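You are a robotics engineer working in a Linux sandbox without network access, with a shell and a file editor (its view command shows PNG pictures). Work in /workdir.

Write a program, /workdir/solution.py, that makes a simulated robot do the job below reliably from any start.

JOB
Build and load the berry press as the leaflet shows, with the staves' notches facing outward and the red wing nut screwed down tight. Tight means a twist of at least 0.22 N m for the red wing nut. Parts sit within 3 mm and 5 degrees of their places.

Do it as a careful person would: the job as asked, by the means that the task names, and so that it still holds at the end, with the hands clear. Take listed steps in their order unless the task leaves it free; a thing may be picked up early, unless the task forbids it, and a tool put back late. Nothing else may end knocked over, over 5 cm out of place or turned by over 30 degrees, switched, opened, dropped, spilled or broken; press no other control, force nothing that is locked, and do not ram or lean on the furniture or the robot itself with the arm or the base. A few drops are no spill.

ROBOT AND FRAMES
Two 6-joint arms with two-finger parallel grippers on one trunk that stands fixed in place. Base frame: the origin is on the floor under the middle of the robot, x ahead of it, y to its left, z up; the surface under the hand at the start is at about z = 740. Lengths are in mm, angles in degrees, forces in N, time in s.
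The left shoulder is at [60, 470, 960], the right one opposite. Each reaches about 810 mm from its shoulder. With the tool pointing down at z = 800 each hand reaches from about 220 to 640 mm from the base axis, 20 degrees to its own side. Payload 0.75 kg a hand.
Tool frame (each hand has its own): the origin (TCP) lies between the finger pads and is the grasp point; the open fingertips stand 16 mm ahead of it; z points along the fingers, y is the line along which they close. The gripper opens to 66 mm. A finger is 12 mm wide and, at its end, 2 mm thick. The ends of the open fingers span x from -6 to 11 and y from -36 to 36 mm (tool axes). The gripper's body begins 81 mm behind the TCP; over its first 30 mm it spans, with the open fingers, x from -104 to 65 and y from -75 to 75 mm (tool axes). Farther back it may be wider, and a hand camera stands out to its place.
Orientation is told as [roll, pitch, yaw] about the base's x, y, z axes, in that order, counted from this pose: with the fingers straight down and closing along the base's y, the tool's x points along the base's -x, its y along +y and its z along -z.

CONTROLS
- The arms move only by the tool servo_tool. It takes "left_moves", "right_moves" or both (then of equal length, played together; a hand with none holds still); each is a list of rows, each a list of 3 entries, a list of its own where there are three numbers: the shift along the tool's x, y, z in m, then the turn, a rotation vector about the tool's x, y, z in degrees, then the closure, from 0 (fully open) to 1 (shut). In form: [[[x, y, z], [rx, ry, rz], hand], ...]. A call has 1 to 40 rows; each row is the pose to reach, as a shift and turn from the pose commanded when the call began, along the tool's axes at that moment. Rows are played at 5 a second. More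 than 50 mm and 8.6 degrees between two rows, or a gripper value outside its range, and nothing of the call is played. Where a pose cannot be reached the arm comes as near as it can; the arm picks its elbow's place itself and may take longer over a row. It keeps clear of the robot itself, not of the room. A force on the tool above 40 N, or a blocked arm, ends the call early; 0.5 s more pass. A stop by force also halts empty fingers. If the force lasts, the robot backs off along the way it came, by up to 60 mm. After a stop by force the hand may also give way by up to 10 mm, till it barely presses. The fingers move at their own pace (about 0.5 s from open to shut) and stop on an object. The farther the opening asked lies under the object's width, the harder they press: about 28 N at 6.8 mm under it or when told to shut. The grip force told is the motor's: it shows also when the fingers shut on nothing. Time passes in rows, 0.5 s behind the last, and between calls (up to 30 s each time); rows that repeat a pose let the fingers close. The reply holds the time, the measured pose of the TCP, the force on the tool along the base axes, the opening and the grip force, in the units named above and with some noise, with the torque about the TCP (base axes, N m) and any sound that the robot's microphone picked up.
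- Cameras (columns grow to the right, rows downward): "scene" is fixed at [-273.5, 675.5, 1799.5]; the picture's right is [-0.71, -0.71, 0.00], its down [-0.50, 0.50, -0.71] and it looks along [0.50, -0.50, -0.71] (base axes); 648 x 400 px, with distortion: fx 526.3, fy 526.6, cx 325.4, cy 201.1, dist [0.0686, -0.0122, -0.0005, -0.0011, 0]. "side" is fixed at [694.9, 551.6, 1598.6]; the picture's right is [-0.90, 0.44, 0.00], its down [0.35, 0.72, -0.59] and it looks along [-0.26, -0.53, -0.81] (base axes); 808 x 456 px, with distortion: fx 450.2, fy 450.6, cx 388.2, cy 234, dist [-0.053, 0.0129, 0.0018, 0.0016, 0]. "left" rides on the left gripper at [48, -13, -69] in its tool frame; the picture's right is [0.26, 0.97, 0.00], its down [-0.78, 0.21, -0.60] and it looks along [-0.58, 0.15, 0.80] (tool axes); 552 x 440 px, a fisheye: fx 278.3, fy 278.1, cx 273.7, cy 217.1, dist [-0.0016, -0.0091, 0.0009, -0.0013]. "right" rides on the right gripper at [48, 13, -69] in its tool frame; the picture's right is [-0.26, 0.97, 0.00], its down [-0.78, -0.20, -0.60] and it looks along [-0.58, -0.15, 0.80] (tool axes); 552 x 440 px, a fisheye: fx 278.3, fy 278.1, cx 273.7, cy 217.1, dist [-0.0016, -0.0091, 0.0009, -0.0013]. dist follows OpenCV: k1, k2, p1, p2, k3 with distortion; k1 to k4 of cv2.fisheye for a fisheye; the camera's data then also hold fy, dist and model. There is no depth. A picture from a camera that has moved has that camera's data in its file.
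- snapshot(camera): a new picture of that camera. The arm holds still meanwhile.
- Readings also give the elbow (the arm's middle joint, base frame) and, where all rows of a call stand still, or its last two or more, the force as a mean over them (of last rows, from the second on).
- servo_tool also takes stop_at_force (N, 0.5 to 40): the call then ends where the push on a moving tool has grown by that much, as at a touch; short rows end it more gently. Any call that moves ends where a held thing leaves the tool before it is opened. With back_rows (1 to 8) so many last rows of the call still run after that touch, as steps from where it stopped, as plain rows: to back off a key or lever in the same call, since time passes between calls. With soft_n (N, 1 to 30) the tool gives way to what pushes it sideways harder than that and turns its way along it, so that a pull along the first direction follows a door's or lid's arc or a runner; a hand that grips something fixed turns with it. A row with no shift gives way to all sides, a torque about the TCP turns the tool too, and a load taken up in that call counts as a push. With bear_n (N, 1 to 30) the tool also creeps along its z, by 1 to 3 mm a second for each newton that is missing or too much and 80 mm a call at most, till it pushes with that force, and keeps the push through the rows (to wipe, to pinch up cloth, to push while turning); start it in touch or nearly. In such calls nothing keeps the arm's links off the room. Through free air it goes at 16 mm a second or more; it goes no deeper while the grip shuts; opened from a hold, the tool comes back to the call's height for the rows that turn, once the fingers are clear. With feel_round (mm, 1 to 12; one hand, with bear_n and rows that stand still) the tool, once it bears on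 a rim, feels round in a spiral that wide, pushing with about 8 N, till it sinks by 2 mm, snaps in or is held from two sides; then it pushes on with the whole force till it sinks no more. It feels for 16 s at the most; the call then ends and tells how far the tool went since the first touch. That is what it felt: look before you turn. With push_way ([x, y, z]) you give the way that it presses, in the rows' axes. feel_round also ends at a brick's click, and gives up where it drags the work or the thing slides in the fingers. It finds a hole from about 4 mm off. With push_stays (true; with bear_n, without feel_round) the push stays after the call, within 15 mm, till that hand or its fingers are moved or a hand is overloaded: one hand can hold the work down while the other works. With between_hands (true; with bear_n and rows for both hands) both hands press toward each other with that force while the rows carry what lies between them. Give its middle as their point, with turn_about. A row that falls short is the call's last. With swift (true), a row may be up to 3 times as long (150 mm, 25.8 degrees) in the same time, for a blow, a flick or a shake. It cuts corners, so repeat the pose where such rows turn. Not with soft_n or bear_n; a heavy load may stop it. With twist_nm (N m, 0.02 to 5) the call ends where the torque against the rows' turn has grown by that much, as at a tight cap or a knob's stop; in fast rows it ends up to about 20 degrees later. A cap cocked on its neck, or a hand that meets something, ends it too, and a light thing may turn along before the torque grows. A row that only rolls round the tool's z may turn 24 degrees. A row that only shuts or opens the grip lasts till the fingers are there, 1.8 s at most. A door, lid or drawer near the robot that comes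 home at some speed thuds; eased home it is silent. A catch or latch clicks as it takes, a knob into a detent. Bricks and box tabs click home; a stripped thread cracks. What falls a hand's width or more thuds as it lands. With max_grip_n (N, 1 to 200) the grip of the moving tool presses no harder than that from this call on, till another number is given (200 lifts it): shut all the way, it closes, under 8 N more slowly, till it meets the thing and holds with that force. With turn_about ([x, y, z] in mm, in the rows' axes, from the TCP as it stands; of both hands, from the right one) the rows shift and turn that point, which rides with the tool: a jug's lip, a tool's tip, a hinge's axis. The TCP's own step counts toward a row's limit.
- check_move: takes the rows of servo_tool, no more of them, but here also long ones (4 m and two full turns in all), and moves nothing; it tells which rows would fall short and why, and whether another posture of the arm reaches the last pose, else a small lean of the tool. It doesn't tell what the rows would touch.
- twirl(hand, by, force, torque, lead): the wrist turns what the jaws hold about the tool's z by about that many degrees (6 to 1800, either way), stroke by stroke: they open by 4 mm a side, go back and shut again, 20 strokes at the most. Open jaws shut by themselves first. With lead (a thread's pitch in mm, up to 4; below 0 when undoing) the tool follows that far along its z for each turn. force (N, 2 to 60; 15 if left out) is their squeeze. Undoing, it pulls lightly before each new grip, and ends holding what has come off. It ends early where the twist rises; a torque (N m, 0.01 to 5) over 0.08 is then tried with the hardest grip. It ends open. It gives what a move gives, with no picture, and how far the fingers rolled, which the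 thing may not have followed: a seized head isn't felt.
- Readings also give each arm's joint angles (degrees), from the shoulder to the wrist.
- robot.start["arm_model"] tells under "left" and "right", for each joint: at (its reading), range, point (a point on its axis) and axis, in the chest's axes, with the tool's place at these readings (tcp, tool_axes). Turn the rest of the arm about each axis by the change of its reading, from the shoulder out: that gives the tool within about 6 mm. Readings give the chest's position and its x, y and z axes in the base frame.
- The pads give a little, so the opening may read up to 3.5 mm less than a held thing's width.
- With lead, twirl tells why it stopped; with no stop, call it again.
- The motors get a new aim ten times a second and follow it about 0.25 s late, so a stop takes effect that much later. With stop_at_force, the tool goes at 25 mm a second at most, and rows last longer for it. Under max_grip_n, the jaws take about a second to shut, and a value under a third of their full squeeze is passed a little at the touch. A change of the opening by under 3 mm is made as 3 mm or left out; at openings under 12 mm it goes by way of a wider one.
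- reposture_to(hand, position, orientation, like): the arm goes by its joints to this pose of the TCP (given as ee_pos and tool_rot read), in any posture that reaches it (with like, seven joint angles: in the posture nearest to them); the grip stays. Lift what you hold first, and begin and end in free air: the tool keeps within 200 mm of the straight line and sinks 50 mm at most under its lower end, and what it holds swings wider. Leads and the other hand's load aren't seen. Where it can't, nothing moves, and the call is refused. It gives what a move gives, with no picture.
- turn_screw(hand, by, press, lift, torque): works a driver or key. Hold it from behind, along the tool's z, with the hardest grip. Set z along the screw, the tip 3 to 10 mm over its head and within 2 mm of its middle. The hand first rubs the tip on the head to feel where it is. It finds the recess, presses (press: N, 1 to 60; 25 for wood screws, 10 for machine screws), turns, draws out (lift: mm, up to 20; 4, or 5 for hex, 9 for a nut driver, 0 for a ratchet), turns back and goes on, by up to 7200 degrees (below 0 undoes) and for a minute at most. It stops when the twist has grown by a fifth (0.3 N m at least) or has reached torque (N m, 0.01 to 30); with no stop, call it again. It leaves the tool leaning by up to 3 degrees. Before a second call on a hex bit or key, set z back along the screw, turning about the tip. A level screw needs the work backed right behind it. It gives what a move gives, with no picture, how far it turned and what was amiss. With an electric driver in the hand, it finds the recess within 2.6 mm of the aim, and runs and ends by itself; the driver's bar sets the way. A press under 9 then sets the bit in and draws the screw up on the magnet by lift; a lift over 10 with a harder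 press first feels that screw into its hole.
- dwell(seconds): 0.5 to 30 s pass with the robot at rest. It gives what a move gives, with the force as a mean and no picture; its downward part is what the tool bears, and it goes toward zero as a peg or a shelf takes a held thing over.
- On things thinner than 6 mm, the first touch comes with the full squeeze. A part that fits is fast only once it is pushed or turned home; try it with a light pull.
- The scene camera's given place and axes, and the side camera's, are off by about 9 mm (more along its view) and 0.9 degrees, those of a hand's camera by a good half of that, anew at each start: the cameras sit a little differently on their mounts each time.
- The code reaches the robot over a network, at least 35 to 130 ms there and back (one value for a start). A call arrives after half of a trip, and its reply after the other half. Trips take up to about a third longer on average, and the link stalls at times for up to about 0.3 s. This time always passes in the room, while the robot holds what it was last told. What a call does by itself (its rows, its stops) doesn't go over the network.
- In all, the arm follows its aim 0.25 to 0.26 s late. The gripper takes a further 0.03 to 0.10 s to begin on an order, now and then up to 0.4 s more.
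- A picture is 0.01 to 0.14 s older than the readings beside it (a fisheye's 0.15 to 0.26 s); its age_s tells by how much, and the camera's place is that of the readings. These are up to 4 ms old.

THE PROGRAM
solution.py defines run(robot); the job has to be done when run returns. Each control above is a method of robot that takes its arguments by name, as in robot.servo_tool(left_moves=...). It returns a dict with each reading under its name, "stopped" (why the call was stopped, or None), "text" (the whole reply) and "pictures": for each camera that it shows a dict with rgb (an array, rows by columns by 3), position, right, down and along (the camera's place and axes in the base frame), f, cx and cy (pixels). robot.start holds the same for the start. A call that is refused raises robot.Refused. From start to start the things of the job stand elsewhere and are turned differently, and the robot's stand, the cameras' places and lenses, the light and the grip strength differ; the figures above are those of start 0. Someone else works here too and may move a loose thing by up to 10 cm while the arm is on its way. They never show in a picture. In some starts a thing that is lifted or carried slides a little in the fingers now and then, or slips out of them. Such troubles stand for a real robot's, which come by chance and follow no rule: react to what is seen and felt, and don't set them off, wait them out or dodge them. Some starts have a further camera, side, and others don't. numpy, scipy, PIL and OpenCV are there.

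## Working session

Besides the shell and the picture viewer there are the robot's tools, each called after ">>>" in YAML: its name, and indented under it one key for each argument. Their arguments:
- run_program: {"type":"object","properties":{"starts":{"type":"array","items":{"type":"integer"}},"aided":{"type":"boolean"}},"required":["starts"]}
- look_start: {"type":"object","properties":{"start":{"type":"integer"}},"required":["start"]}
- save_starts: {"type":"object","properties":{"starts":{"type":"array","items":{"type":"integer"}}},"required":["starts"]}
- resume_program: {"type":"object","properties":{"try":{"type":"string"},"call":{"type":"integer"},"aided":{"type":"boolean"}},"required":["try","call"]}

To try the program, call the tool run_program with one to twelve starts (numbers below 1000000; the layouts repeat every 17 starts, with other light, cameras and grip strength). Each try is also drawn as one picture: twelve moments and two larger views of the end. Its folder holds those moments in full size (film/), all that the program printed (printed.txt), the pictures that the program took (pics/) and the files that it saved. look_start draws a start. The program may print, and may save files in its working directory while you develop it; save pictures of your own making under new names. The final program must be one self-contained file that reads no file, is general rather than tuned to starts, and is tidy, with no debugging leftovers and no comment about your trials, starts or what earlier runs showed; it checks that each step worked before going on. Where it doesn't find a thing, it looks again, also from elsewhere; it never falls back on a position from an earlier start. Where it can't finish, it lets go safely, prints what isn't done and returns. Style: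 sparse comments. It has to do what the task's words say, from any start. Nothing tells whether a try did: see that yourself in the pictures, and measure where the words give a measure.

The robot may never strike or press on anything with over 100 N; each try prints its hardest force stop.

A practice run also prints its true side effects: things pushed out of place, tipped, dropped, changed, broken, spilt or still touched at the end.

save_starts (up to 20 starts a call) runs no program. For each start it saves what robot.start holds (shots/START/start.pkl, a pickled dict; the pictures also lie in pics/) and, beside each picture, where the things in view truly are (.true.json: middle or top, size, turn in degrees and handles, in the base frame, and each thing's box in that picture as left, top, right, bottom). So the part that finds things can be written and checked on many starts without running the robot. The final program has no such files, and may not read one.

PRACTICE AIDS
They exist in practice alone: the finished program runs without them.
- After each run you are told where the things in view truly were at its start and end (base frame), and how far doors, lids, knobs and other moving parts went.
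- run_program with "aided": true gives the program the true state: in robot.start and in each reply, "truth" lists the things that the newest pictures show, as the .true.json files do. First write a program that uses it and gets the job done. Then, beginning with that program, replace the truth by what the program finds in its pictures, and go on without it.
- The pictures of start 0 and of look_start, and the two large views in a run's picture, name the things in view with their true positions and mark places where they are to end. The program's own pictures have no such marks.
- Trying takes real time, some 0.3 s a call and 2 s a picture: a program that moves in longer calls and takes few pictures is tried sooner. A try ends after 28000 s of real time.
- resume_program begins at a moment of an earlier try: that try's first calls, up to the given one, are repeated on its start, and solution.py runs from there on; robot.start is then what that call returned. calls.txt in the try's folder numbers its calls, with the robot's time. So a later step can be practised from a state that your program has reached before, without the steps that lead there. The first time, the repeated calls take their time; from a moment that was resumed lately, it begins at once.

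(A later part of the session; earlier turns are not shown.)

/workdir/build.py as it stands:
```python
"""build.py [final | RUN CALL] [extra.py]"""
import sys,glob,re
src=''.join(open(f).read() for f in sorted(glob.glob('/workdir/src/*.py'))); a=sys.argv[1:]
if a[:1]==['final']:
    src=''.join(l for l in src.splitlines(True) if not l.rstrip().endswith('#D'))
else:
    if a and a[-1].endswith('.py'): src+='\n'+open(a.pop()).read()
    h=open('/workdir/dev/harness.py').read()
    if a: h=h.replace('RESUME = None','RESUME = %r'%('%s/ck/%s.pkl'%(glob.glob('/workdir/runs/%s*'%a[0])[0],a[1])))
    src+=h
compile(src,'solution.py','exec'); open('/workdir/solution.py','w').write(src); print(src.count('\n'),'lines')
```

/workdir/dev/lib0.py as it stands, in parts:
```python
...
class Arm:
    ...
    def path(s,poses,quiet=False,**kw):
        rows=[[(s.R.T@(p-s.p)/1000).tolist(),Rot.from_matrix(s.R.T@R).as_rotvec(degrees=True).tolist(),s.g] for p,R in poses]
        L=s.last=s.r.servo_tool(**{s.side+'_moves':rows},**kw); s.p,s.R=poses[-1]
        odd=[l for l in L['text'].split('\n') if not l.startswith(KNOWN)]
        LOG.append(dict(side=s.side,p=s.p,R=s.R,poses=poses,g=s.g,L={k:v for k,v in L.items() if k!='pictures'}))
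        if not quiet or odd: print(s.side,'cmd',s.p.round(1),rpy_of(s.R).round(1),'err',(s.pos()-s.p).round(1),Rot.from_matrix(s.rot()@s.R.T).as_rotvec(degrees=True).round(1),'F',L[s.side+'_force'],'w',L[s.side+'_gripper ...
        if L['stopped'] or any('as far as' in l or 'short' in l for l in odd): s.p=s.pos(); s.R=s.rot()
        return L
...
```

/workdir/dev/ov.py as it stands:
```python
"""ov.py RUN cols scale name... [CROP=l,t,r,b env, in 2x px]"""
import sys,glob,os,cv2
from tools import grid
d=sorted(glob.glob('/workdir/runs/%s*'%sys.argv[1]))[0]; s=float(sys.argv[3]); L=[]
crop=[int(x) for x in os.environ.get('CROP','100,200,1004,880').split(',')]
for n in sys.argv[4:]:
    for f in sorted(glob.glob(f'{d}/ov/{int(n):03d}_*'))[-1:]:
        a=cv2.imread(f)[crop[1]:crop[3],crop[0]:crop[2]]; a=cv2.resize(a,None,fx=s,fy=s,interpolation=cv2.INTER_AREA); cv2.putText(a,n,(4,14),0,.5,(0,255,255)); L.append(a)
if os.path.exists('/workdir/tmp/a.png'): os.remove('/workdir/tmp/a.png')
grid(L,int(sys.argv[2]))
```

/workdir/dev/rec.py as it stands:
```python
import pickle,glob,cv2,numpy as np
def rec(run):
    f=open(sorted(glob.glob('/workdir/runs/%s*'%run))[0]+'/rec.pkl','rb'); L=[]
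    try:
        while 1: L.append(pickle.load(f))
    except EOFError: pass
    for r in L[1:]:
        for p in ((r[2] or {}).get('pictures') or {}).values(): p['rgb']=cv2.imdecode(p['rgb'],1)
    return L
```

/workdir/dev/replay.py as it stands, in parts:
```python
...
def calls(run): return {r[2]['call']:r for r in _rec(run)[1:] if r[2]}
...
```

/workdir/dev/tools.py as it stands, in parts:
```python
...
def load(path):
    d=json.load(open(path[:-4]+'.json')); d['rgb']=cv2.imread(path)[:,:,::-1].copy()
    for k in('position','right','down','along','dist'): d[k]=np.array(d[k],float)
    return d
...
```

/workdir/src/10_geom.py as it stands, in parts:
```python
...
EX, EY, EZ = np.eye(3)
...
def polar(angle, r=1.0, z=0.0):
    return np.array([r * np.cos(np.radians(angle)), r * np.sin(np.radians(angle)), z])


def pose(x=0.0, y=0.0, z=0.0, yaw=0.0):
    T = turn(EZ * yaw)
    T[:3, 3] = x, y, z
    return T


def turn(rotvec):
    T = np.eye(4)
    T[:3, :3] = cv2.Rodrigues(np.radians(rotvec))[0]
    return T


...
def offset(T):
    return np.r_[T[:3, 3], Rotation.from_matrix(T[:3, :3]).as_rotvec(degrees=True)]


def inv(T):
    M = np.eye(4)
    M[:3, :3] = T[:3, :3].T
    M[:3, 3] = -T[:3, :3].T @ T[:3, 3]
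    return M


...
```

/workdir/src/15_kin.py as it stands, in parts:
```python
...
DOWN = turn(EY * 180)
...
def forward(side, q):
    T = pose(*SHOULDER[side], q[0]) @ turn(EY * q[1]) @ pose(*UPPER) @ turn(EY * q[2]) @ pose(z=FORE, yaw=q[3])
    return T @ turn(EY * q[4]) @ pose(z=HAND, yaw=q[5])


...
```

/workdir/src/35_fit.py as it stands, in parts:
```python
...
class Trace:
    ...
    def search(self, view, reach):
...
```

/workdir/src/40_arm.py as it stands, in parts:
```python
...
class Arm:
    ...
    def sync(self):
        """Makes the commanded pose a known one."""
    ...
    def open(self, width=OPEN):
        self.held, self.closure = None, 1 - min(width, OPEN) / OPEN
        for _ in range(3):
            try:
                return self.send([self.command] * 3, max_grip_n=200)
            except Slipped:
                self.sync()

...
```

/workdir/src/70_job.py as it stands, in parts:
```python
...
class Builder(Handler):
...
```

View /workdir/tmp/a.png

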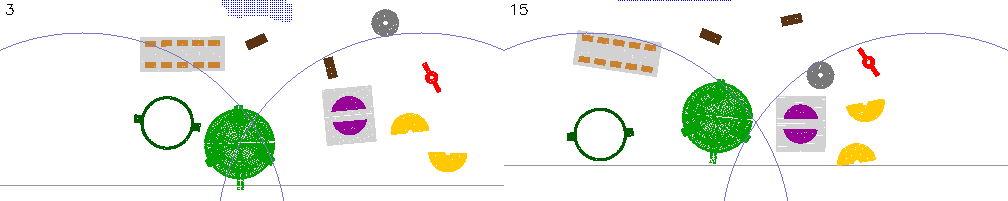

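>>> run_program:
  starts: [16,7,0]

```text
start 16: the program ran to its end; ended at 1040 s after 606 calls; force stops 0; side effects: bp nut is still touched; picture: runs/019_start16/film.png
truly, at the start (base frame, mm): press base middle [341.0, -31.0, 848.0], turned -89.0 degrees; oak stave middle [484.0, 341.0, 795.0], turned -122.0 degrees; oak stave middle [461.0, 304.0, 795.0], turned -122.0 degrees; oak stave middle [437.0, 266.0, 795.0], turned -122.0 degrees; oak stave middle [414.0, 229.0, 795.0], turned -122.0 degrees; oak stave middle [391.0, 191.0, 795.0], turned -122.0 degrees; oak stave middle [535.0, 310.0, 795.0], turned -122.0 degrees; oak stave middle [512.0, 272.0, 795.0], turned -122.0 degrees; oak stave middle [489.0, 235.0, 795.0], turned -122.0 degrees; oak stave middle [466.0, 197.0, 795.0], turned -122.0 degrees; oak stave middle [442.0, 160.0, 795.0], turned -122.0 degrees; green hoop middle [247.0, 248.0, 748.0], turned -104.0 degrees; pulp bag middle [299.0, -260.0, 775.0], turned -93.0 degrees; half board middle [238.0, -477.0, 760.0], turned -73.0 degrees; press block middle [443.0, -427.0, 758.0], turned 111.0 degrees; pulp bag middle [229.0, -256.0, 775.0], turned 87.0 degrees
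truly, at the end (base frame, mm): press base middle [290.0, 40.0, 848.0], turned -89.0 degrees; oak stave middle [350.0, 4.0, 837.0], turned 55.0 degrees; oak stave middle [350.0, 78.0, 838.0], turned 127.0 degrees; oak stave middle [279.0, 99.0, 838.0], turned -161.0 degrees; oak stave middle [249.0, 3.0, 838.0], turned -53.0 degrees; oak stave middle [319.0, -19.0, 838.0], turned 19.0 degrees; oak stave middle [362.0, 41.0, 837.0], turned 91.0 degrees; oak stave middle [318.0, 100.0, 838.0], turned 164.0 degrees; oak stave middle [247.0, 76.0, 837.0], turned -124.0 degrees; oak stave middle [236.0, 39.0, 837.0], turned -89.0 degrees; oak stave middle [280.0, -19.0, 838.0], turned -17.0 degrees; green hoop middle [300.0, 43.0, 875.0], turned -88.0 degrees; pulp bag middle [269.0, 40.0, 821.0], turned 88.0 degrees; half board middle [327.0, 41.0, 872.0], turned -90.0 degrees; press block middle [298.0, 14.0, 884.0], turned -87.0 degrees; pulp bag middle [330.0, 43.0, 821.0], turned -83.0 degrees
Not finished: the wing nut would not go down

start 7: the program ran to its end; ended at 275 s after 163 calls; force stops 1, the hardest at 40 N; side effects: none; picture: runs/019_start7/film.png
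truly, at the start (base frame, mm): press base middle [329.0, -51.0, 848.0], turned -78.0 degrees; oak stave middle [448.0, 342.0, 795.0], turned -92.0 degrees; oak stave middle [446.0, 298.0, 795.0], turned -92.0 degrees; oak stave middle [445.0, 254.0, 795.0], turned -92.0 degrees; oak stave middle [443.0, 210.0, 795.0], turned -92.0 degrees; oak stave middle [441.0, 166.0, 795.0], turned -92.0 degrees; oak stave middle [508.0, 339.0, 795.0], turned -92.0 degrees; oak stave middle [506.0, 295.0, 795.0], turned -92.0 degrees; oak stave middle [505.0, 251.0, 795.0], turned -92.0 degrees; oak stave middle [503.0, 207.0, 795.0], turned -92.0 degrees; oak stave middle [501.0, 163.0, 795.0], turned -92.0 degrees; green hoop middle [252.0, 192.0, 748.0], turned -77.0 degrees; pulp bag middle [294.0, -299.0, 775.0], turned -107.0 degrees; half board middle [421.0, -509.0, 760.0], turned -7.0 degrees; press block middle [531.0, -9.0, 758.0], turned 172.0 degrees; pulp bag middle [227.0, -279.0, 775.0], turned 73.0 degrees
truly, at the end (base frame, mm): press base middle [297.0, 39.0, 848.0], turned -80.0 degrees; oak stave middle [448.0, 342.0, 795.0], turned -92.0 degrees; oak stave middle [446.0, 298.0, 795.0], turned -92.0 degrees; oak stave middle [445.0, 254.0, 795.0], turned -92.0 degrees; oak stave middle [443.0, 210.0, 795.0], turned -92.0 degrees; oak stave middle [441.0, 166.0, 795.0], turned -92.0 degrees; oak stave middle [508.0, 339.0, 795.0], turned -92.0 degrees; oak stave middle [506.0, 295.0, 795.0], turned -92.0 degrees; oak stave middle [505.0, 251.0, 795.0], turned -92.0 degrees; oak stave middle [503.0, 207.0, 795.0], turned -92.0 degrees; oak stave middle [501.0, 163.0, 795.0], turned -92.0 degrees; green hoop middle [340.0, 280.0, 748.0], turned -135.0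 degrees; pulp bag middle [294.0, -299.0, 775.0], turned -107.0 degrees; half board middle [421.0, -509.0, 760.0], turned -7.0 degrees; press block middle [531.0, -9.0, 758.0], turned 172.0 degrees; pulp bag middle [213.0, -245.0, 769.0], turned 67.0 degrees
Not finished: the pulp bag would not go into its place

start 0: the program ran to its end; ended at 1187 s after 739 calls; force stops 0; side effects: none; picture: runs/019_start0/film.png
truly, at the start (base frame, mm): press base middle [372.0, 18.0, 848.0], turned -84.0 degrees; oak stave middle [458.0, 373.0, 795.0], turned -63.0 degrees; oak stave middle [479.0, 334.0, 795.0], turned -63.0 degrees; oak stave middle [499.0, 295.0, 795.0], turned -63.0 degrees; oak stave middle [519.0, 255.0, 795.0], turned -63.0 degrees; oak stave middle [539.0, 216.0, 795.0], turned -63.0 degrees; oak stave middle [512.0, 400.0, 795.0], turned -63.0 degrees; oak stave middle [532.0, 361.0, 795.0], turned -63.0 degrees; oak stave middle [552.0, 322.0, 795.0], turned -63.0 degrees; oak stave middle [572.0, 283.0, 795.0], turned -63.0 degrees; oak stave middle [592.0, 244.0, 795.0], turned -63.0 degrees; green hoop middle [291.0, 272.0, 748.0], turned -82.0 degrees; pulp bag middle [336.0, -188.0, 775.0], turned -89.0 degrees; half board middle [301.0, -461.0, 760.0], turned -73.0 degrees; press block middle [383.0, -319.0, 758.0], turned 79.0 degrees; pulp bag middle [266.0, -189.0, 775.0], turned 91.0 degrees
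truly, at the end (base frame, mm): press base middle [323.0, 66.0, 848.0], turned -83.0 degrees; oak stave middle [269.0, 59.0, 837.0], turned -83.0 degrees; oak stave middle [286.0, 24.0, 837.0], turned -47.0 degrees; oak stave middle [319.0, 5.0, 837.0], turned -11.0 degrees; oak stave middle [386.0, 36.0, 837.0], turned 62.0 degrees; oak stave middle [358.0, 10.0, 837.0], turned 25.0 degrees; oak stave middle [394.0, 74.0, 837.0], turned 97.0 degrees; oak stave middle [377.0, 109.0, 837.0], turned 133.0 degrees; oak stave middle [343.0, 128.0, 837.0], turned 170.0 degrees; oak stave middle [276.0, 97.0, 837.0], turned -119.0 degrees; oak stave middle [304.0, 123.0, 837.0], turned -156.0 degrees; green hoop middle [333.0, 68.0, 875.0], turned -82.0 degrees; pulp bag middle [301.0, 62.0, 821.0], turned 97.0 degrees; half board middle [304.0, 62.0, 872.0], turned 98.0 degrees; press block middle [334.0, 38.0, 884.0], turned 96.0 degrees; pulp bag middle [361.0, 69.0, 821.0], turned -81.0 degrees
```

```bash
cd /workdir; W=140 ./lg 019_start0 | sed -n '/MARK hoop0/,$p' | grep -E 'move|PLACED|sunk|gripped|STOP|SOUND|started|nut|stroke|END|Trace|Error' | head -90
```

```text
[432 667] move right 19 lean 12 [458.9 -537.5 740] [264.5 -60 740] False
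[440 687] gripped 14.80 15 28.40 [1.9 -0.4 -0.7 -0.4 -0.8 0.1]
[445 697] sunk to -2 [-1.5 -0.4 1 -0.2 0 0.1] [-1.5 -1.6 7.3]
[449 703] move left 19 lean 12 [264.5 -60 740] [363.7 70.5 852] True
[462 728] gripped 14.80 15 27.80 [-0.1 -1.6 -0.4 -0.7 0.1 0.1]
[472 747] sunk to 23 [0.5 1.5 -22 0.4 0.3 0] [1.5 -2.3 4.3]
[473 748] sunk to 17 [1.3 0.3 -15.4 0.3 0.2 0] [4.2 -3.2 3.1]
[477 753] sunk to -2.00 [-0.9 0.4 -3.4 0.2 -0.1 0] [7.4 -7.2 13.1]
[478 754] sunk to -2.00 [-2.1 1.2 -3.2 0.6 0.3 0] [4 -3.7 17.6]
[483 762] PLACED half board score 0.75 merit 0.56 [0.5 -0.8 0.6 0.4 0 -1.8]
[483 762] move right 28 lean 12 [304.7 -460.8 740] [309.1 63.9 852] True
[491 775] gripped 14.40 15 28.10 [-0.8 -0.4 0.1 0.1 1.2 -0.1]
[499 791] sunk to 23 [0.8 -0.6 -22.1 -0.5 -2 -0.4] [3.7 11.1 2.2]
[500 793] sunk to 17 [0.7 0.2 -15 -0.5 -2 -0.4] [-4.7 -11.5 -0.6]
[505 799] sunk to -2.00 [-1.9 1.9 0.2 0 1.7 -0.2] [3 9.6 10.9]
[510 805] PLACED half board score 0.76 merit 0.54 [0 -1.7 -0.4 0.9 -1.3 0.3]
[510 805] move right 2 lean 12 [388.2 -319.1 740] [339.3 43.4 865.7] True
[518 819] gripped 54.70 56 28.30 [0.8 -1.2 0.6 0.1 0.2 0.1]
[530 836] sunk to 17 [-0.9 -1.2 -16.9 0.1 -0.3 -0.5] [0.2 0 2.2]
[531 838] sunk to 5 [-0.5 -1.5 -4.9 0.3 -0.6 -0.4] [1.3 1.9 3.8]
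[536 844] sunk to -2.00 [-0.3 2.4 2.1 0.3 -0.5 0.9] [1.9 4.6 6.3]
[541 850] PLACED block score 0.73 merit 0.35 [0.4 -2.2 -4.1 -0.8 -0.7 -1.1]
[541 850] move right 4 lean 24 [399 -452.3 740] [333.6 91 865.7] True
[549 865] gripped 54.70 56 28.30 [1.1 0.3 -0.1 -0.1 -0.8 0]
[559 885] sunk to 17 [-1.2 -0.7 -17.9 -1.6 1.6 0.4] [10.5 20.1 0.7]
[560 887] sunk to 5 [0.4 -3.3 -6.7 -2 1.6 0.5] [0.5 2.1 4.4]
[574 901] sunk to -2.00 [0.4 0 1.9 -1.5 -0.4 -0.1] [-1.2 -1.2 0.9]
[579 906] PLACED block score 0.56 merit 0.09 [-0.5 0.2 -3.3 0.2 0.8 0.7]
[579 906] move right 4 lean 24 [517.1 -166.1 740] [336.4 67.2 901.7] True
[585 917] gripped 31.70 31.60 27.50 [0.9 1.2 -1.1 0.2 -0.2 -0.3]
[596 933] sunk to 44.30 [0.1 0.7 -43.7 -0.3 -0.1 -0.1] [3.5 4.3 2.5]
[597 936] sunk to -2.00 [-1 -0.5 -0.1 -0.2 0 0] [0.4 1.3 3.5]
[602 943] PLACED plate score 0.62 merit 0.53 [-0.1 -1 0.8 -0.2 0.3 0]
[602 943] plan wing nut 0 cost 5.7 1 [20]
[602 943] move right 1 lean 12 [479.3 -335.5 740] [248.4 -60 740] False
[604 950] sight wing nut score 0.60 merit 0.53 [0.5 -0.8 0 0 0 0.1] [-0.2 -0.4 0.1 0.2 -0.6 0]
[607 955] gripped 33.50 33.20 28.20 [-0.1 1.6 -0.1 0.3 -0.1 -0.1]
[613 966] sunk to -2 [-0.2 0.3 -1.5 0 -0.2 0.2] [-0.3 -2.6 7.5]
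[614 967] sunk to -2 [-0.3 0.2 -1.5 -0.1 -0.2 0.1] [-0.7 -2.6 8.5]
[618 973] plan wing nut 0 cost 0.8 1 [13]
[618 973] move left 0 lean 0 [248.4 -60 740] [336.4 67.2 953] True
[621 983] sight wing nut score 0.55 merit 0.45 [5.1 -0.7 0 0 0 -1.4] [0.3 2.3 -1.3 0.1 -0.1 0]
[626 991] gripped 33.50 33.20 27.90 [0.2 1.1 -0.6 0.2 -0.1 0]
[634 1008] sunk to -4 [0.5 -0.2 2.9 -0.6 0.6 0.1] [1.2 -1.9 1.7]
[636 1012] started [0.1 2.5 6.5 3 -2 154.7] [-1.8 3.2 -6.2] [-0.34, -0.18, 0.05]
[637 1015] started [0.6 1.6 6.3 -1.5 1.3 -50] [0.6 -2 -2.2] [-0.02, -0.03, 0.01]
[643 1022] nut 0.60 [-0.6 0.3 196.9 -1.8 2 -127.7] [0 -0.2 -10.1 -2.1 -0.6 -1.1]
[646 1029] stroke 179.39 33.50 [-5.8 3 -1.7] [-3.9 5.2 9.6] [0.12, 0.07, 0.09]
[651 1035] nut 0.57 [-0.7 0.2 193.4 1.7 1.5 53.2] [-0.1 0.2 -2 2.1 0.6 0.3]
[654 1042] stroke 179.39 33.50 [-7 2.9 -1] [-9.5 12.2 4.9] [0.08, -0.01, 0.04]
[659 1048] nut 0.53 [-0.6 0.3 191.9 -1.5 2.1 -126.1] [0.1 -0.2 -0.1 -2 -0.3 0]
[662 1054] stroke 179.29 33.80 [-6.4 3.2 -1.5] [-3.5 3.9 10.4] [0.21, 0.2, 0.1]
[667 1060] nut 0.55 [-0.6 0.4 190.6 2 1.4 54] [0 0.2 0.2 2.3 0.3 -0.5]
[670 1067] stroke 179.80 33.50 [-3.5 1.9 -1.3] [-6.5 7.7 4.2] [0.05, -0.05, 0.03]
[675 1073] nut 0.56 [-0.6 0.1 190.2 -1.9 1.7 -125.7] [0.1 -0.1 1.1 -1.9 -0.7 0]
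[678 1080] stroke 179.49 33.80 [-7.4 3.9 -2.3] [-3.1 2.6 10.2] [0.14, 0.26, 0.05]
[683 1086] nut 0.50 [-0.1 -0.2 189.6 -0.3 0.9 41.9] [-0.1 -0.1 0.9 0.1 0.9 -12.9]
[687 1094] stroke 179.79 32.80 [-2.9 2.6 -1.9] [-3.6 2.3 4.9] [0.36, 0.1, 0.01]
[692 1100] nut 0.37 [-0.2 0 188.1 -0.9 0 -148.5] [0 -0.1 -0.1 -0.2 -0.7 -10.6]
[695 1107] stroke 177.78 32.80 [-3.9 4.3 -1.3] [-10.8 16.2 5.8] [0.0, -0.09, 0.07]
[700 1113] nut 0.57 [-0.1 -0.1 186.6 -0.4 0.3 22.2] [-0.1 0 0 -0.3 0.4 -11.5]
[707 1126] stroke 170.09 32.80 [-2 3.3 -0.9] [0 2.3 2.5] [0.09, 0.42, 0.11]
[712 1133] nut 0.62 [0 -0.3 185.8 -0.4 -1.2 -147.7] [0.1 0.1 0.6 0.8 -0.5 0.2]
[719 1149] stroke 179.70 32.80 [-4.7 -0.7 -1] [0.1 0 5.1] [-0.36, -0.13, 0.08]
[724 1157] nut 0.39 [0.1 -0.3 186.3 -0.7 0 38.9] [0 -0.2 2 -0.6 0.2 6.3]
[734 1181] STOPPED stopped in row 22 (left hand): the held thing left the tool; the commanded pose is now the measured one
[734 1181] stroke 169.19 0.00 [-12.4 -10.4 0] [-1.4 -1 2.7] [0.17, 0.12, 0.03]
[739 1187] PLACED wing nut score 0.30 merit 0.12 [-1.7 -1.1 -1.1 -3.6 5 -0.8]
[739 1187] MARK wing nut0 real 1560
[739 1187] END real 1560
```

View /workdir/runs/019_start0/film.png

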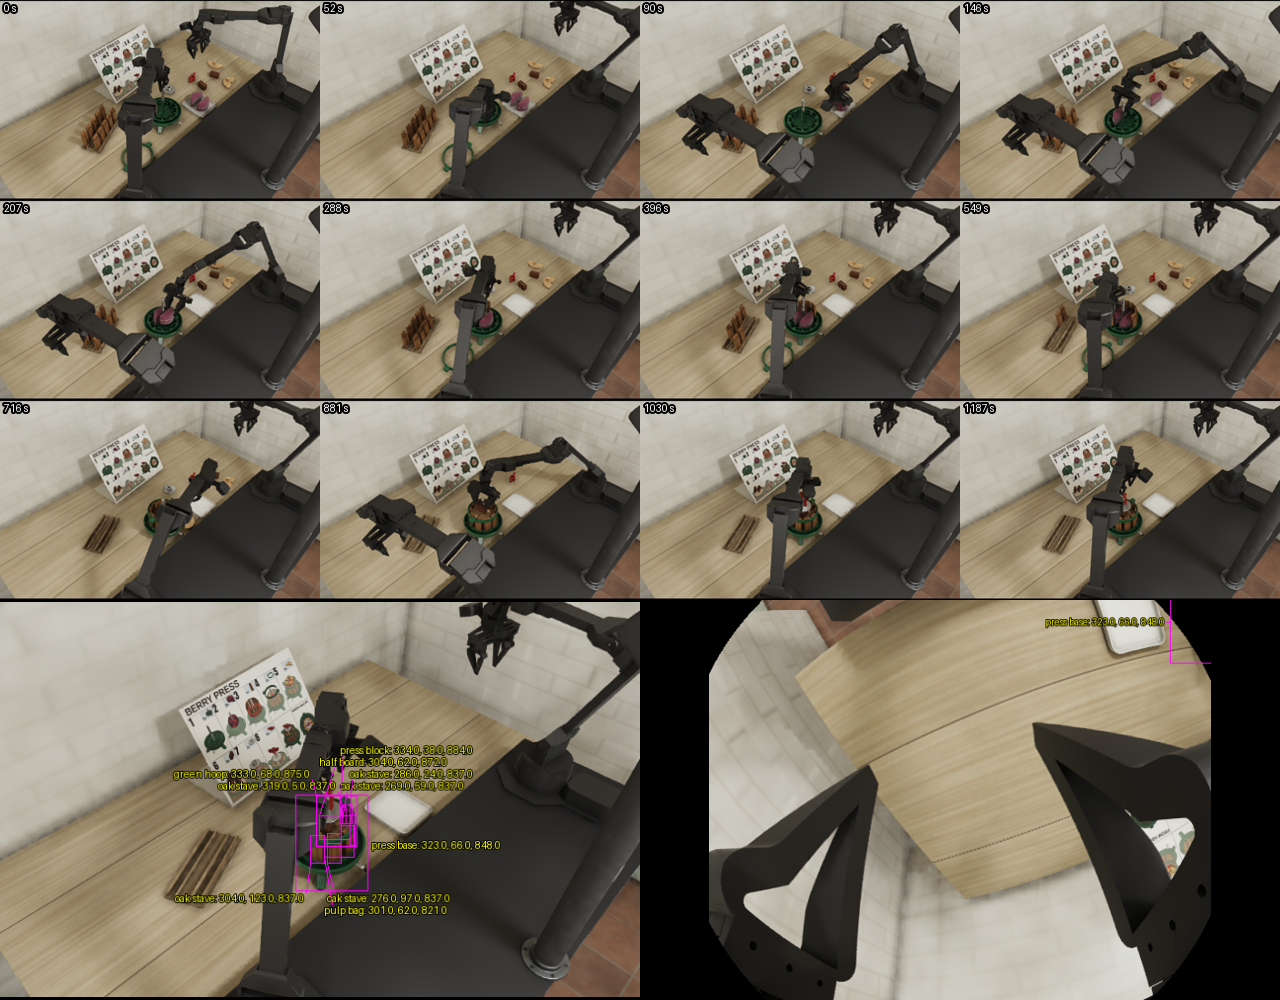

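```bash
cd /workdir; W=140 ./lg 019_start16 | sed -n '/MARK hoop0/,$p' | grep -E 'move|PLACED|STOP|SOUND|END' ; W=140 ./lg 019_start16 | tail -42 | head -24; cd dev; CROP=250,250,850,800 python3 ov.py 019_start0 4 0.6 635 638 643 651 683 712 724 739
```

```text
[373 586] move right 12 lean 24 [234 -479 740] [326.5 36.5 852] True
[409 638] PLACED half board score 0.84 merit 0.72 [0.8 0.4 -1.2 -0.8 1.7 -0.2]
[409 638] move right 28 lean 12 [495.2 -186.1 740] [271.5 36.1 852] True
[434 679] PLACED half board score 0.71 merit 0.53 [0.5 1.7 -0.6 0.2 -1.1 -0.1]
[434 679] move right 0 lean 0 [441.5 -432.4 740] [299.2 12.3 865.7] True
[460 722] PLACED block score 0.64 merit 0.24 [0.1 -0.5 -5.5 -1.2 -1 0.4]
[460 722] move left 33 lean 35 [578.8 24.7 740] [467.4 -40 740] False
[481 760] move right 2 lean 12 [467.4 -40 740] [298.8 60.3 865.7] True
[510 804] PLACED block score 0.59 merit 0.10 [1 0 -3.4 -1.1 -0.7 0.9]
[510 804] move right 2 lean 12 [397.8 -330.6 740] [299 36.3 901.7] True
[537 847] PLACED plate score 0.62 merit 0.47 [-0.5 0 1.2 0.4 -0.5 0]
[537 847] move right 0 lean 0 [571.1 -442.7 740] [218.4 -100 740] False
[606 1040] END real 1274
[531 837] sunk to 44.30 [0.2 0.8 -45.3 0.5 -0.2 0] [3.2 6.3 1.5]
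[532 841] sunk to -2.00 [0.9 1.6 -0.5 0.5 -0.2 0.3] [1.3 2.3 5.1]
[537 847] PLACED plate score 0.62 merit 0.47 [-0.5 0 1.2 0.4 -0.5 0]
[537 847] MARK plate0 real 1088
[537 847] plan wing nut 0 cost 9.1 1 [15]
[537 847] move right 0 lean 0 [571.1 -442.7 740] [218.4 -100 740] False
[538 853] arrived [-0.5 -0.8 -3.3 0 0.1 -0.2]
[539 853] sight wing nut score 0.58 merit 0.50 [2.2 -1.1 0 0 0 0.5] [0.8 -0.7 0.5 0.7 -0.3 0]
[541 856] settled [1.1 -0.4 -1.3 0.5 -0.4 0.1]
[543 859] settled [-1.3 -0.3 -2.4 0.3 0.3 0]
[544 860] gripped 33.50 33.20 33.10 [1.6 -1.1 2.5 -0.5 -0.3 0]
[546 868] arrived [-2.2 3.2 31.1 0.1 0.1 0.4]
[547 868] grip 0.47 [2.3 0.1 0.3 -1.3 0.7 0.5]
[547 868] aim press 0.00 [0 0 0 0 0 0] [4 4 3 0.6 0.6 0.6]
[554 880] settled [0.4 1.6 -164.3 4.1 -1.4 0.3]
[556 891] sunk to -2 [1.7 5.6 -45.4 5.3 -1.8 0.5] [0.4 1.5 1.6]
[557 896] sunk to -2 [2.9 9.5 -47.2 6.3 -2.2 0.5] [-0.3 1.3 1.1]
[559 901] arrived [0.9 2.5 56.2 -0.8 0.2 -0.2]
[560 901] grip 0.48 [0 -0.1 0 -0.5 0 0.1]
[560 901] aim press 0.00 [0 0 0 0 0 0] [4 4 3 0.6 0.6 0.6]
[566 915] settled [0.4 1.6 -132.9 3.1 -1.1 -0.3]
[567 924] sunk to -2 [1.7 5 -48.1 4.2 -1.5 -0.5] [0.3 1.4 2.7]
[568 929] sunk to -2 [3.2 8.4 -48.6 5.1 -1.7 -0.1] [0.4 1.9 1.5]
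[570 934] arrived [-0.8 0.3 57.8 -0.5 0 -0.3]
```

View /workdir/tmp/a.png

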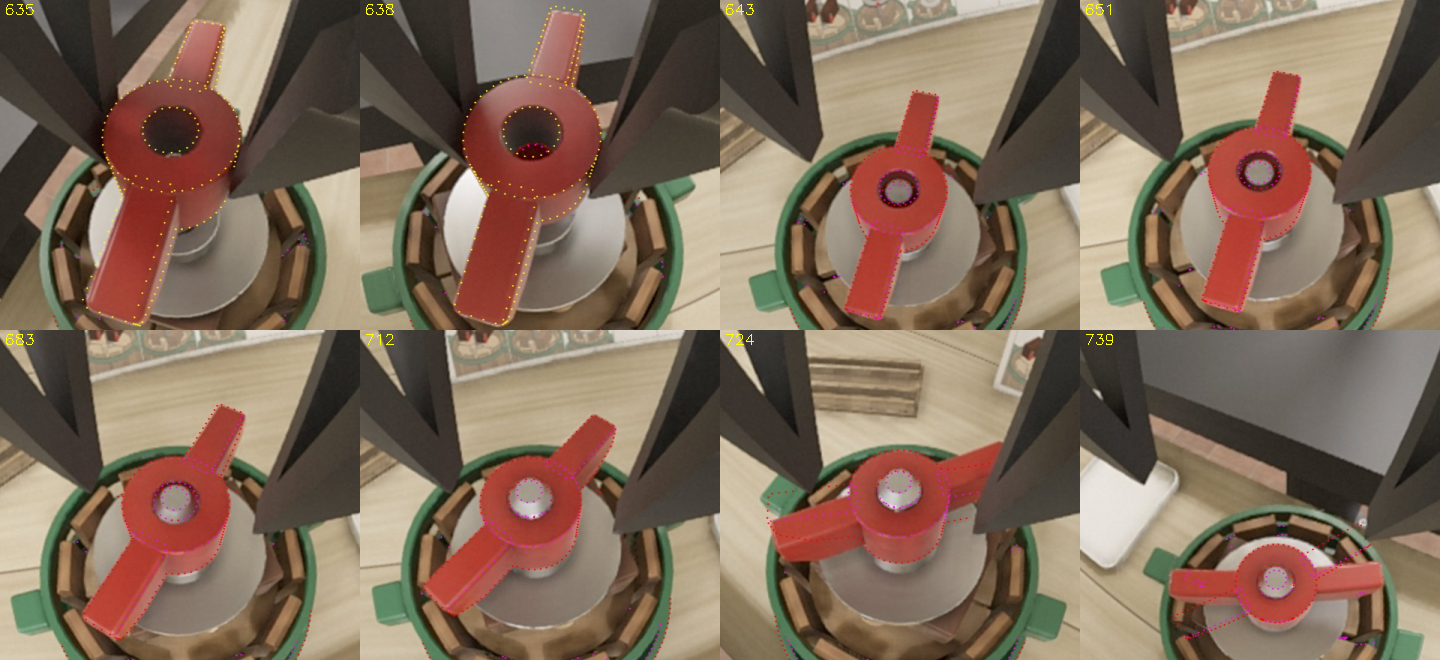

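```bash
cd /workdir/dev; python3 cl.py 019_start16 545 557 | cut -c1-250;  W=150 ../lg 019_start16 'front'; W=150 ../lg 019_start7 | sed -n '/MARK draw_base/,$p' | grep -v arrived | head -50
```

```text
545 862 r servo 5 rows to -5 0 -29 | -0 -1 0 | 1.00  -> 580.5 -438.5 782.9 | -0 -1 -19 F 16 2 -8 T 0.01 -0.23 0.01 w 33.5 33.2 
546 868 r servo 29 rows to 472 207 -1 | -4 1 -152 | 1.00  -> 212.1 -86.3 812.7 | -0 -0 132 F 1 2 1 T -0.22 -0.02 0.00 w 33.5 32.8 
547 snap right
548 870 r servo 9 rows to 4 3 18 | 0 -1 0 | 1.00  -> 211.3 -91.7 808.8 | 0 -0 132 F 2 4 -1 T -0.20 0.00 0.08 w 33.5 33.0 
549 872 r servo 7 rows to 0 -1 -0 | 0 -0 -0 | 1.00  -> 214.6 -91.1 813.3 | -0 -1 132 F 0 1 2 T -0.22 0.04 0.08 w 33.5 33.6 
550 874 r servo 8 rows to -3 1 0 | 0 -0 -0 | 1.00  -> 212.3 -91.3 814.7 | -0 -1 132 F 1 2 2 T -0.18 0.11 -0.03 w 33.5 33.0 
551 876 r servo 8 rows to 0 -0 -0 | 0 -0 -0 | 1.00  -> 211.2 -90.9 816.6 | -0 -1 132 F 2 1 1 T -0.14 0.15 -0.02 w 33.5 33.4 
552 877 r servo 6 rows to -2 -7 -54 | 1 -0 -0 | 1.00  -> 212.7 -91.0 856.5 | 0 0 133 F 1 0 -10 T 0.22 0.00 -0.04 w 33.5 32.3 
553 879 r servo 5 rows to -2 -1 -40 | -1 0 1 | 1.00  -> 212.1 -90.3 896.6 | 1 0 133 F -0 2 -8 T 0.17 -0.18 0.06 w 33.5 32.5 
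554 880 r servo 5 rows to -1 -1 -40 | -1 0 -0 | 1.00  -> 212.8 -88.3 935.7 | 2 1 132 F 0 2 -8 T 0.17 -0.18 0.01 w 33.5 33.3 
555 889 r servo 40 rows to 4 4 118 | -3 1 0 | 1.00  -> 212.3 -89.7 833.7 | 4 1 132 F 1 1 3 T -0.22 0.00 0.07 w 33.5 33.1 
556 891 r servo 7 rows to 1 -1 24 | 0 0 -0 | 1.00  -> 212.4 -91.1 809.2 | 4 1 132 F 0 2 2 T -0.17 0.17 -0.03 w 33.5 32.5 
557 896 r servo 19 rows to 2 3 0 | -1 1 0 | 1.00  -> 211.3 -94.6 810.9 | 4 2 132 F -0 1 1 T -0.11 0.16 -0.04 w 33.5 33.5 
[30 34] base [349 -35.2 740 0 0 -89.9] {'left': array([1 , -1 , 1 , -4.6, -2 , 1.3]), 'right': array([-0.5, -0.9, 1.4, -0.4, -0.3, -3.3])} front 182.0
[77 128] MARK draw_base real 150
[77 128] plan pulp bag 0 cost 6.2 18 [45, 70]
[77 128] move right 21 lean 24 [229.3 -279 744] [339.7 43.5 790] True
[81 139] sight pulp bag score 0.73 merit 0.56 [-3.9 1 0 0 0 -0.4] [0.7 2.7 5.4 -0.2 0.3 0]
[82 141] settled [-0.2 -1.1 0.5 0.1 0.2 0]
[83 143] settled [-0.9 -0.3 0.4 0 0.3 0]
[84 144] gripped 36.10 34.70 15.80 [0.8 0 -0.6 -0.1 -0.2 0]
[86 148] STOPPED stopped in row 4 (right hand): the held thing left the tool; the commanded pose is now the measured one
[86 148] RECOVER pulp bag held dropped [240.3 -254.8 923.5] 0.00
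[90 156] LOST pulp bag [231.9 -277.8 744]
[92 158] found pulp bag [205.3 -246.4 744 0 0 96.4] 0.24
[92 158] plan pulp bag 0 cost 6.0 18 [70, 75]
[92 158] move right 21 lean 24 [205.3 -246.4 744] [339.7 43.5 790] True
[94 161] sight pulp bag score 0.39 merit 0.14 [0.7 2.6 0 0 0 -2.3] [0.1 2 7.5 -0.4 0.3 0.1]
[102 174] settled [-0.2 -0.5 -177 -3.3 0.4 1.2]
[110 196] settled [0.6 2 -289.8 -6.7 1.1 2.5]
[111 199] gripped 0.00 34.70 21.40 [-0.6 -2.1 291.8 7.2 -1.2 -2.4]
[115 207] plan pulp bag 0 cost 6.0 18 [70, 76]
[115 207] move right 21 lean 24 [202.6 -245.9 744] [339.7 43.5 790] True
[117 210] sight pulp bag score 0.35 merit 0.07 [-0.4 1.7 0 0 0 -1.6] [0 2.3 7.9 -0.4 0.6 0.1]
[117 210] LOST pulp bag [202.6 -245.9 744]
[119 212] found pulp bag [209 -244.8 744 0 0 94.2] 0.26
[119 212] plan pulp bag 0 cost 6.0 18 [70, 77]
[119 212] move right 21 lean 24 [209 -244.8 744] [339.7 43.5 790] True
[121 216] sight pulp bag score 0.34 merit 0.08 [0.9 4.4 0 0 0 -1.2] [0.8 1.9 8.3 -0.5 0.6 0.1]
[121 216] LOST pulp bag [209 -244.8 744]
[123 218] found pulp bag [208.8 -244.7 744 0 0 93.9] 0.31
[123 218] plan pulp bag 0 cost 6.0 18 [70, 77]
[123 218] move right 21 lean 24 [208.8 -244.7 744] [339.7 43.5 790] True
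[125 221] sight pulp bag score 0.32 merit 0.07 [0.3 4.6 0 0 0 0] [0.9 2.1 8.2 -0.4 0.5 0.1]
[125 221] LOST pulp bag [208.8 -244.7 744]
[127 224] found pulp bag [208.6 -244.4 744 0 0 93] 0.28
[127 224] plan pulp bag 0 cost 6.0 18 [70, 77]
[127 224] move right 21 lean 24 [208.6 -244.4 744] [339.7 43.5 790] True
[129 227] sight pulp bag score 0.31 merit 0.06 [0.8 5.3 0 0 0 -1.7] [1 2 8.4 -0.5 0.6 0.1]
[129 227] LOST pulp bag [208.6 -244.4 744]
[131 230] found pulp bag [208.6 -243.1 744 0 0 91.4] 0.30
[131 230] plan pulp bag 0 cost 6.0 18 [70, 72]
[131 230] move right 21 lean 24 [208.6 -243.1 744] [339.7 43.5 790] True
[133 233] sight pulp bag score 0.33 merit 0.08 [-0.7 4.4 0 0 0 1.6] [0.9 2.3 8.2 -0.4 0.6 0]
[133 233] LOST pulp bag [208.6 -243.1 744]
[135 235] found pulp bag [208.5 -244.7 744 0 0 95] 0.30
[135 235] plan pulp bag 0 cost 6.0 18 [70, 76]
[135 235] move right 21 lean 24 [208.5 -244.7 744] [339.7 43.5 790] True
[137 238] sight pulp bag score 0.32 merit 0.07 [0.8 4.4 0 0 0 -2.5] [0.8 1.9 8.2 -0.5 0.6 0.1]
[137 238] LOST pulp bag [208.5 -244.7 744]
[139 241] found pulp bag [208.5 -243.3 744 0 0 92.6] 0.28
[139 241] plan pulp bag 0 cost 6.0 18 [70, 78]
[139 241] move right 21 lean 24 [208.5 -243.3 744] [339.7 43.5 790] True
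[141 244] sight pulp bag score 0.35 merit 0.08 [-0.8 4.5 0 0 0 1.2] [0.8 2.5 7.9 -0.5 0.6 0]
```

```bash
cd /workdir/dev; python3 - <<'E'
import sys; sys.path.insert(0,'/workdir/dev')
from replay import *
for run,c in (('019_start16',546),('019_start16',549),('019_start7',96),('019_start7',97)):
    n,kw,o=calls(run)[c]; print(run,c,[l for l in o['text'].split('\n') if not l.startswith(('left','right_force','right_wr','right_gr','chest','clock'))], [k for k in o if k not in ('text',) and not k.startswith(('left','right'))])
E
python3 cl.py 019_start7 93 99 | cut -c1-200; ../lg 019_start7 front; CROP=150,100,950,880 python3 ov.py 019_start7 3 0.55 81 94 133
```

```text
019_start16 546 ['right_ee_pos: [212.1, -86.3, 812.7]', 'right_tool_rot: [-0.1, -0.1, 132.4]', 'right_joint angles: [68.4, 25.4, 0.0, 104.7, 0.0, 49.8, -64.1]', 'right_elbow: [127.0, -300.2, 1204.9]', "right hand out of reach, approached as far as the arm can: row 27 (row 27: the arm would meet the robot's body; short by 32.0 mm and 0.0 degrees)", "right joints allow a turn about the tool's z of: [0.0, -90.0]"] ['stopped', 'clock', 'chest position', 'chest axes', 'pictures', 'call']
019_start16 549 ['right_ee_pos: [214.6, -91.1, 813.3]', 'right_tool_rot: [-0.3, -0.9, 132.3]', 'right_mean force: [0.21, 1.72, 2.0]', 'right_joint angles: [67.5, 24.6, 0.0, 105.9, 0.8, 48.9, -65.4]', 'right_elbow: [129.0, -305.0, 1208.0]', "right joints allow a turn about the tool's z of: [240.0, -110.0]"] ['stopped', 'clock', 'chest position', 'chest axes', 'pictures', 'call']
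019_start7 96 ['right_ee_pos: [200.7, -204.7, 852.1]', 'right_tool_rot: [-1.4, 23.3, 91.2]', 'right_mean force: [1.02, 2.17, 3.95]', 'right_joint angles: [68.7, 16.5, 0.0, 114.1, -10.6, 71.0, -17.5]', 'right_elbow: [112.1, -338.0, 1231.0]', "right joints allow a turn about the tool's z of: [0.0, -150.0]", 'stops so far: 1, the hardest at 40 N'] ['stopped', 'clock', 'chest position', 'chest axes', 'stops so far', 'pictures', 'call']
019_start7 97 ['right_ee_pos: [200.2, -204.0, 852.3]', 'right_tool_rot: [-1.7, 23.5, 91.5]', 'right_mean force: [0.01, 0.04, 3.19]', 'right_joint angles: [69.0, 16.5, 0.0, 114.2, -10.9, 71.0, -17.3]', 'right_elbow: [111.0, -337.0, 1230.9]', "right joints allow a turn about the tool's z of: [20.0, -150.0]", 'stops so far: 1, the hardest at 40 N'] ['stopped', 'clock', 'chest position', 'chest axes', 'stops so far', 'pictures', 'call']
93 161 r servo 9 rows to -97 82 192 | 12 20 -48 | 0.00  -> 202.3 -200.8 852.1 | -1 24 92 F -3 -8 1 T -0.22 0.10 -0.06 w 65.9 0.1 
94 snap right
95 162 r servo 6 rows to 0 4 30 | -1 0 2 | 0.34  -> 203.1 -199.7 851.1 | -1 23 92 F 2 5 1 T -0.26 0.01 0.03 w 43.9 0.0 
96 164 r servo 7 rows to 3 4 4 | -0 1 -0 | 0.34  -> 200.7 -204.7 852.1 | -1 23 91 F 2 2 5 T -0.20 0.11 -0.09 w 43.9 0.1 
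97 166 r servo 7 rows to -0 -0 -0 | 0 -0 -0 | 0.34  -> 200.2 -204.0 852.3 | -2 24 92 F 0 -0 2 T -0.23 0.03 0.00 w 43.9 0.1 
98 168 r servo 7 rows to -0 -0 -0 | 0 -0 -0 | 0.34  -> 201.0 -203.3 851.3 | -2 23 92 F 0 2 4 T -0.22 0.13 -0.13 w 43.9 0.1 
99 170 r servo 5 rows to 15 -2 -42 | -0 -1 0 | 0.34  -> 199.6 -205.9 887.3 | -1 24 92 F 1 -1 -6 T 0.22 -0.10 0.06 w 43.9 0.0 
[30 35] base [341.6 -51.6 740 0 0 -79.1] {'left': array([0 , -0.6, 0.5, 0.2, -2.2, -1.2]), 'right': array([-0.6, -1 , 1.5, 0.1, -1.5, -1.1])} front 20
```

View /workdir/tmp/a.png

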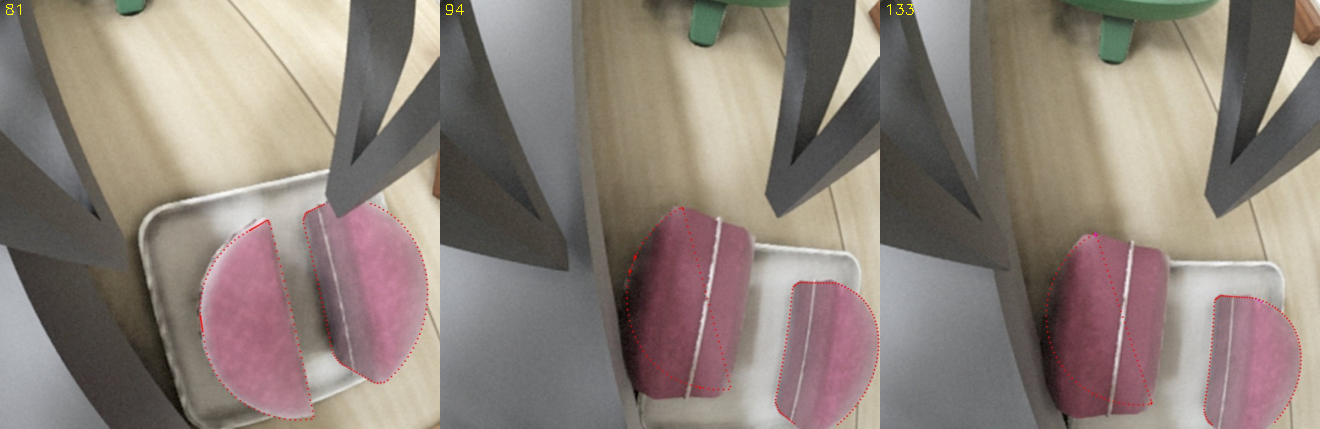

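```bash
cd /workdir; cat > tmp/probe.py <<'E'
def run(robot):
    import pickle
    b=Builder(robot); R=[]
    for side,sg in (('right',-1),('left',1)):
        arm=b.arms[side]; arm.sync(); C=forward(side,arm.command)
        for y in ((60,250,470) if side=='right' else (150,)):
          for yaw,lean,laz in ((0,0,0),(90,0,0),(45,0,0),(160,0,0),(90,24,90),(0,35,180),(90,35,180),(0,45,135)):
            for z in (765,790,820,850,880):
              for cl in ((0,.8) if y==250 else (.5,)):
                Rm=turn(np.cross(EZ,polar(laz*(1 if laz==180 else sg)))*lean)@pose(yaw=-sg*yaw)@DOWN
                P=[(450,sg*y,950),(450,sg*y,z),(120,sg*y,z)]
                rows=[[(d[:3]/1000).tolist(),d[3:].tolist(),cl] for d in [offset(inv(C)@pose(*p)@Rm) for p in P]]
                try: o=robot.check_move(**{side+'_moves':rows}); R.append((side,sg*y,yaw,lean,laz,z,cl,Rm,o['text']))
                except robot.Refused as e: R.append((side,sg*y,yaw,lean,laz,z,cl,Rm,'REF '+str(e)))
    pickle.dump(R,open('probe.pkl','wb')); print(R[0][-1][-400:])
E
python3 build.py tmp/probe.py
```

```text
1855 lines
```

>>> run_program:
  starts: [7]

```text
start 7: the program ran to its end; ended at 31 s after 202 calls; force stops 0; side effects: none; picture: runs/020_start7/film.png
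truly, at the start (base frame, mm): press base middle [329.0, -51.0, 848.0], turned -78.0 degrees; oak stave middle [448.0, 342.0, 795.0], turned -92.0 degrees; oak stave middle [446.0, 298.0, 795.0], turned -92.0 degrees; oak stave middle [445.0, 254.0, 795.0], turned -92.0 degrees; oak stave middle [443.0, 210.0, 795.0], turned -92.0 degrees; oak stave middle [441.0, 166.0, 795.0], turned -92.0 degrees; oak stave middle [508.0, 339.0, 795.0], turned -92.0 degrees; oak stave middle [506.0, 295.0, 795.0], turned -92.0 degrees; oak stave middle [505.0, 251.0, 795.0], turned -92.0 degrees; oak stave middle [503.0, 207.0, 795.0], turned -92.0 degrees; oak stave middle [501.0, 163.0, 795.0], turned -92.0 degrees; green hoop middle [252.0, 192.0, 748.0], turned -77.0 degrees; pulp bag middle [294.0, -299.0, 775.0], turned -107.0 degrees; half board middle [421.0, -509.0, 760.0], turned -7.0 degrees; press block middle [531.0, -9.0, 758.0], turned 172.0 degrees; pulp bag middle [227.0, -279.0, 775.0], turned 73.0 degrees
truly, at the end (base frame, mm): press base middle [329.0, -51.0, 848.0], turned -78.0 degrees; oak stave middle [448.0, 342.0, 795.0], turned -92.0 degrees; oak stave middle [446.0, 298.0, 795.0], turned -92.0 degrees; oak stave middle [445.0, 254.0, 795.0], turned -92.0 degrees; oak stave middle [443.0, 210.0, 795.0], turned -92.0 degrees; oak stave middle [441.0, 166.0, 795.0], turned -92.0 degrees; oak stave middle [508.0, 339.0, 795.0], turned -92.0 degrees; oak stave middle [506.0, 295.0, 795.0], turned -92.0 degrees; oak stave middle [505.0, 251.0, 795.0], turned -92.0 degrees; oak stave middle [503.0, 207.0, 795.0], turned -92.0 degrees; oak stave middle [501.0, 163.0, 795.0], turned -92.0 degrees; green hoop middle [252.0, 192.0, 748.0], turned -77.0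 degrees; pulp bag middle [294.0, -299.0, 775.0], turned -107.0 degrees; half board middle [421.0, -509.0, 760.0], turned -7.0 degrees; press block middle [531.0, -9.0, 758.0], turned 172.0 degrees; pulp bag middle [227.0, -279.0, 775.0], turned 73.0 degrees
right hand would fall short: row 3 (row 3: the arm would meet the robot's body; short by 85.0 mm and 0.0 degrees; no clear posture reaches the last pose from here)
```

```bash
cd /workdir/dev; cat > /tmp/t8.py <<'E'
import sys,re; sys.path.insert(0,'/workdir/dev')
from replay import *
R=pickle.load(open('/workdir/runs/020_start7/probe.pkl','rb')); D={}
for side,y,yaw,lean,laz,z,cl,Rm,t in R:
    m=re.search(r"row 3: ([^;]*); short by ([\d.]+) mm and ([\d.]+)",t); r2='row 2' in t or 'row 1' in t
    D.setdefault((side[0],y,cl,yaw,lean,laz),[]).append('%5s'%(('%.0f'%(120+float(m[2]))+('' if 'body' in m[1] else '?')+'*'*r2) if m else t[:5]))
for k,v in D.items(): print('%-30s'%(k,),*v)
E
python3 /tmp/t8.py
```

```text
('r', -60, 0.5, 0, 0, 0)         205   202   191   187 every
('r', -60, 0.5, 90, 0, 0)        239   237   226   213 every
('r', -60, 0.5, 45, 0, 0)        237   236   221   208 every
('r', -60, 0.5, 160, 0, 0)       225   222   207   194 every
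('r', -60, 0.5, 90, 24, 90)      253   239   231   213 every
('r', -60, 0.5, 0, 35, 180)      279   279   210   177 every
('r', -60, 0.5, 90, 35, 180)     296   296   261   227 every
('r', -60, 0.5, 0, 45, 135)    right right right   196 every
('r', -250, 0, 0, 0, 0)          235   206   193   187 every
('r', -250, 0.8, 0, 0, 0)        235   206   193   187 every
('r', -250, 0, 90, 0, 0)         239   238   227   214 every
('r', -250, 0.8, 90, 0, 0)       239   238   227   214 every
('r', -250, 0, 45, 0, 0)         237   236   221   208 every
('r', -250, 0.8, 45, 0, 0)       237   236   221   208 every
('r', -250, 0, 160, 0, 0)        225   222   207   194 every
('r', -250, 0.8, 160, 0, 0)      225   222   207   194 every
('r', -250, 0, 90, 24, 90)       253   239   231   214 every
('r', -250, 0.8, 90, 24, 90)     253   239   231   214 every
('r', -250, 0, 0, 35, 180)       279   279   212   179 every
('r', -250, 0.8, 0, 35, 180)     279   279   212   179 every
('r', -250, 0, 90, 35, 180)      296   296   261   227 every
('r', -250, 0.8, 90, 35, 180)    296   296   261   227 every
('r', -250, 0, 0, 45, 135)      294?  291?  287?  285?  280?
('r', -250, 0.8, 0, 45, 135)    294?  291?  287?  285?  280?
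('r', -470, 0.5, 0, 0, 0)        232   229   212   189   180
('r', -470, 0.5, 90, 0, 0)       246   245   235   225   210
('r', -470, 0.5, 45, 0, 0)       239   236   229   216   203
('r', -470, 0.5, 160, 0, 0)      277   267   236   220   198
('r', -470, 0.5, 90, 24, 90)     253   248   240   228   214
('r', -470, 0.5, 0, 35, 180)     279   279   270   266   244
('r', -470, 0.5, 90, 35, 180)    296   296   289   283   261
('r', -470, 0.5, 0, 45, 135)     276   276   270   267   247
('l', 150, 0.5, 0, 0, 0)         234   203   194   188 every
('l', 150, 0.5, 90, 0, 0)        239   237   226   214 every
('l', 150, 0.5, 45, 0, 0)        237   236   221   208 every
('l', 150, 0.5, 160, 0, 0)       225   222   207   194 every
('l', 150, 0.5, 90, 24, 90)      253   239   229   214 every
('l', 150, 0.5, 0, 35, 180)      279   279   208   177 every
('l', 150, 0.5, 90, 35, 180)     296   296   261   227 every
('l', 150, 0.5, 0, 45, 135)     390?  381?  381?  379?  369?
```

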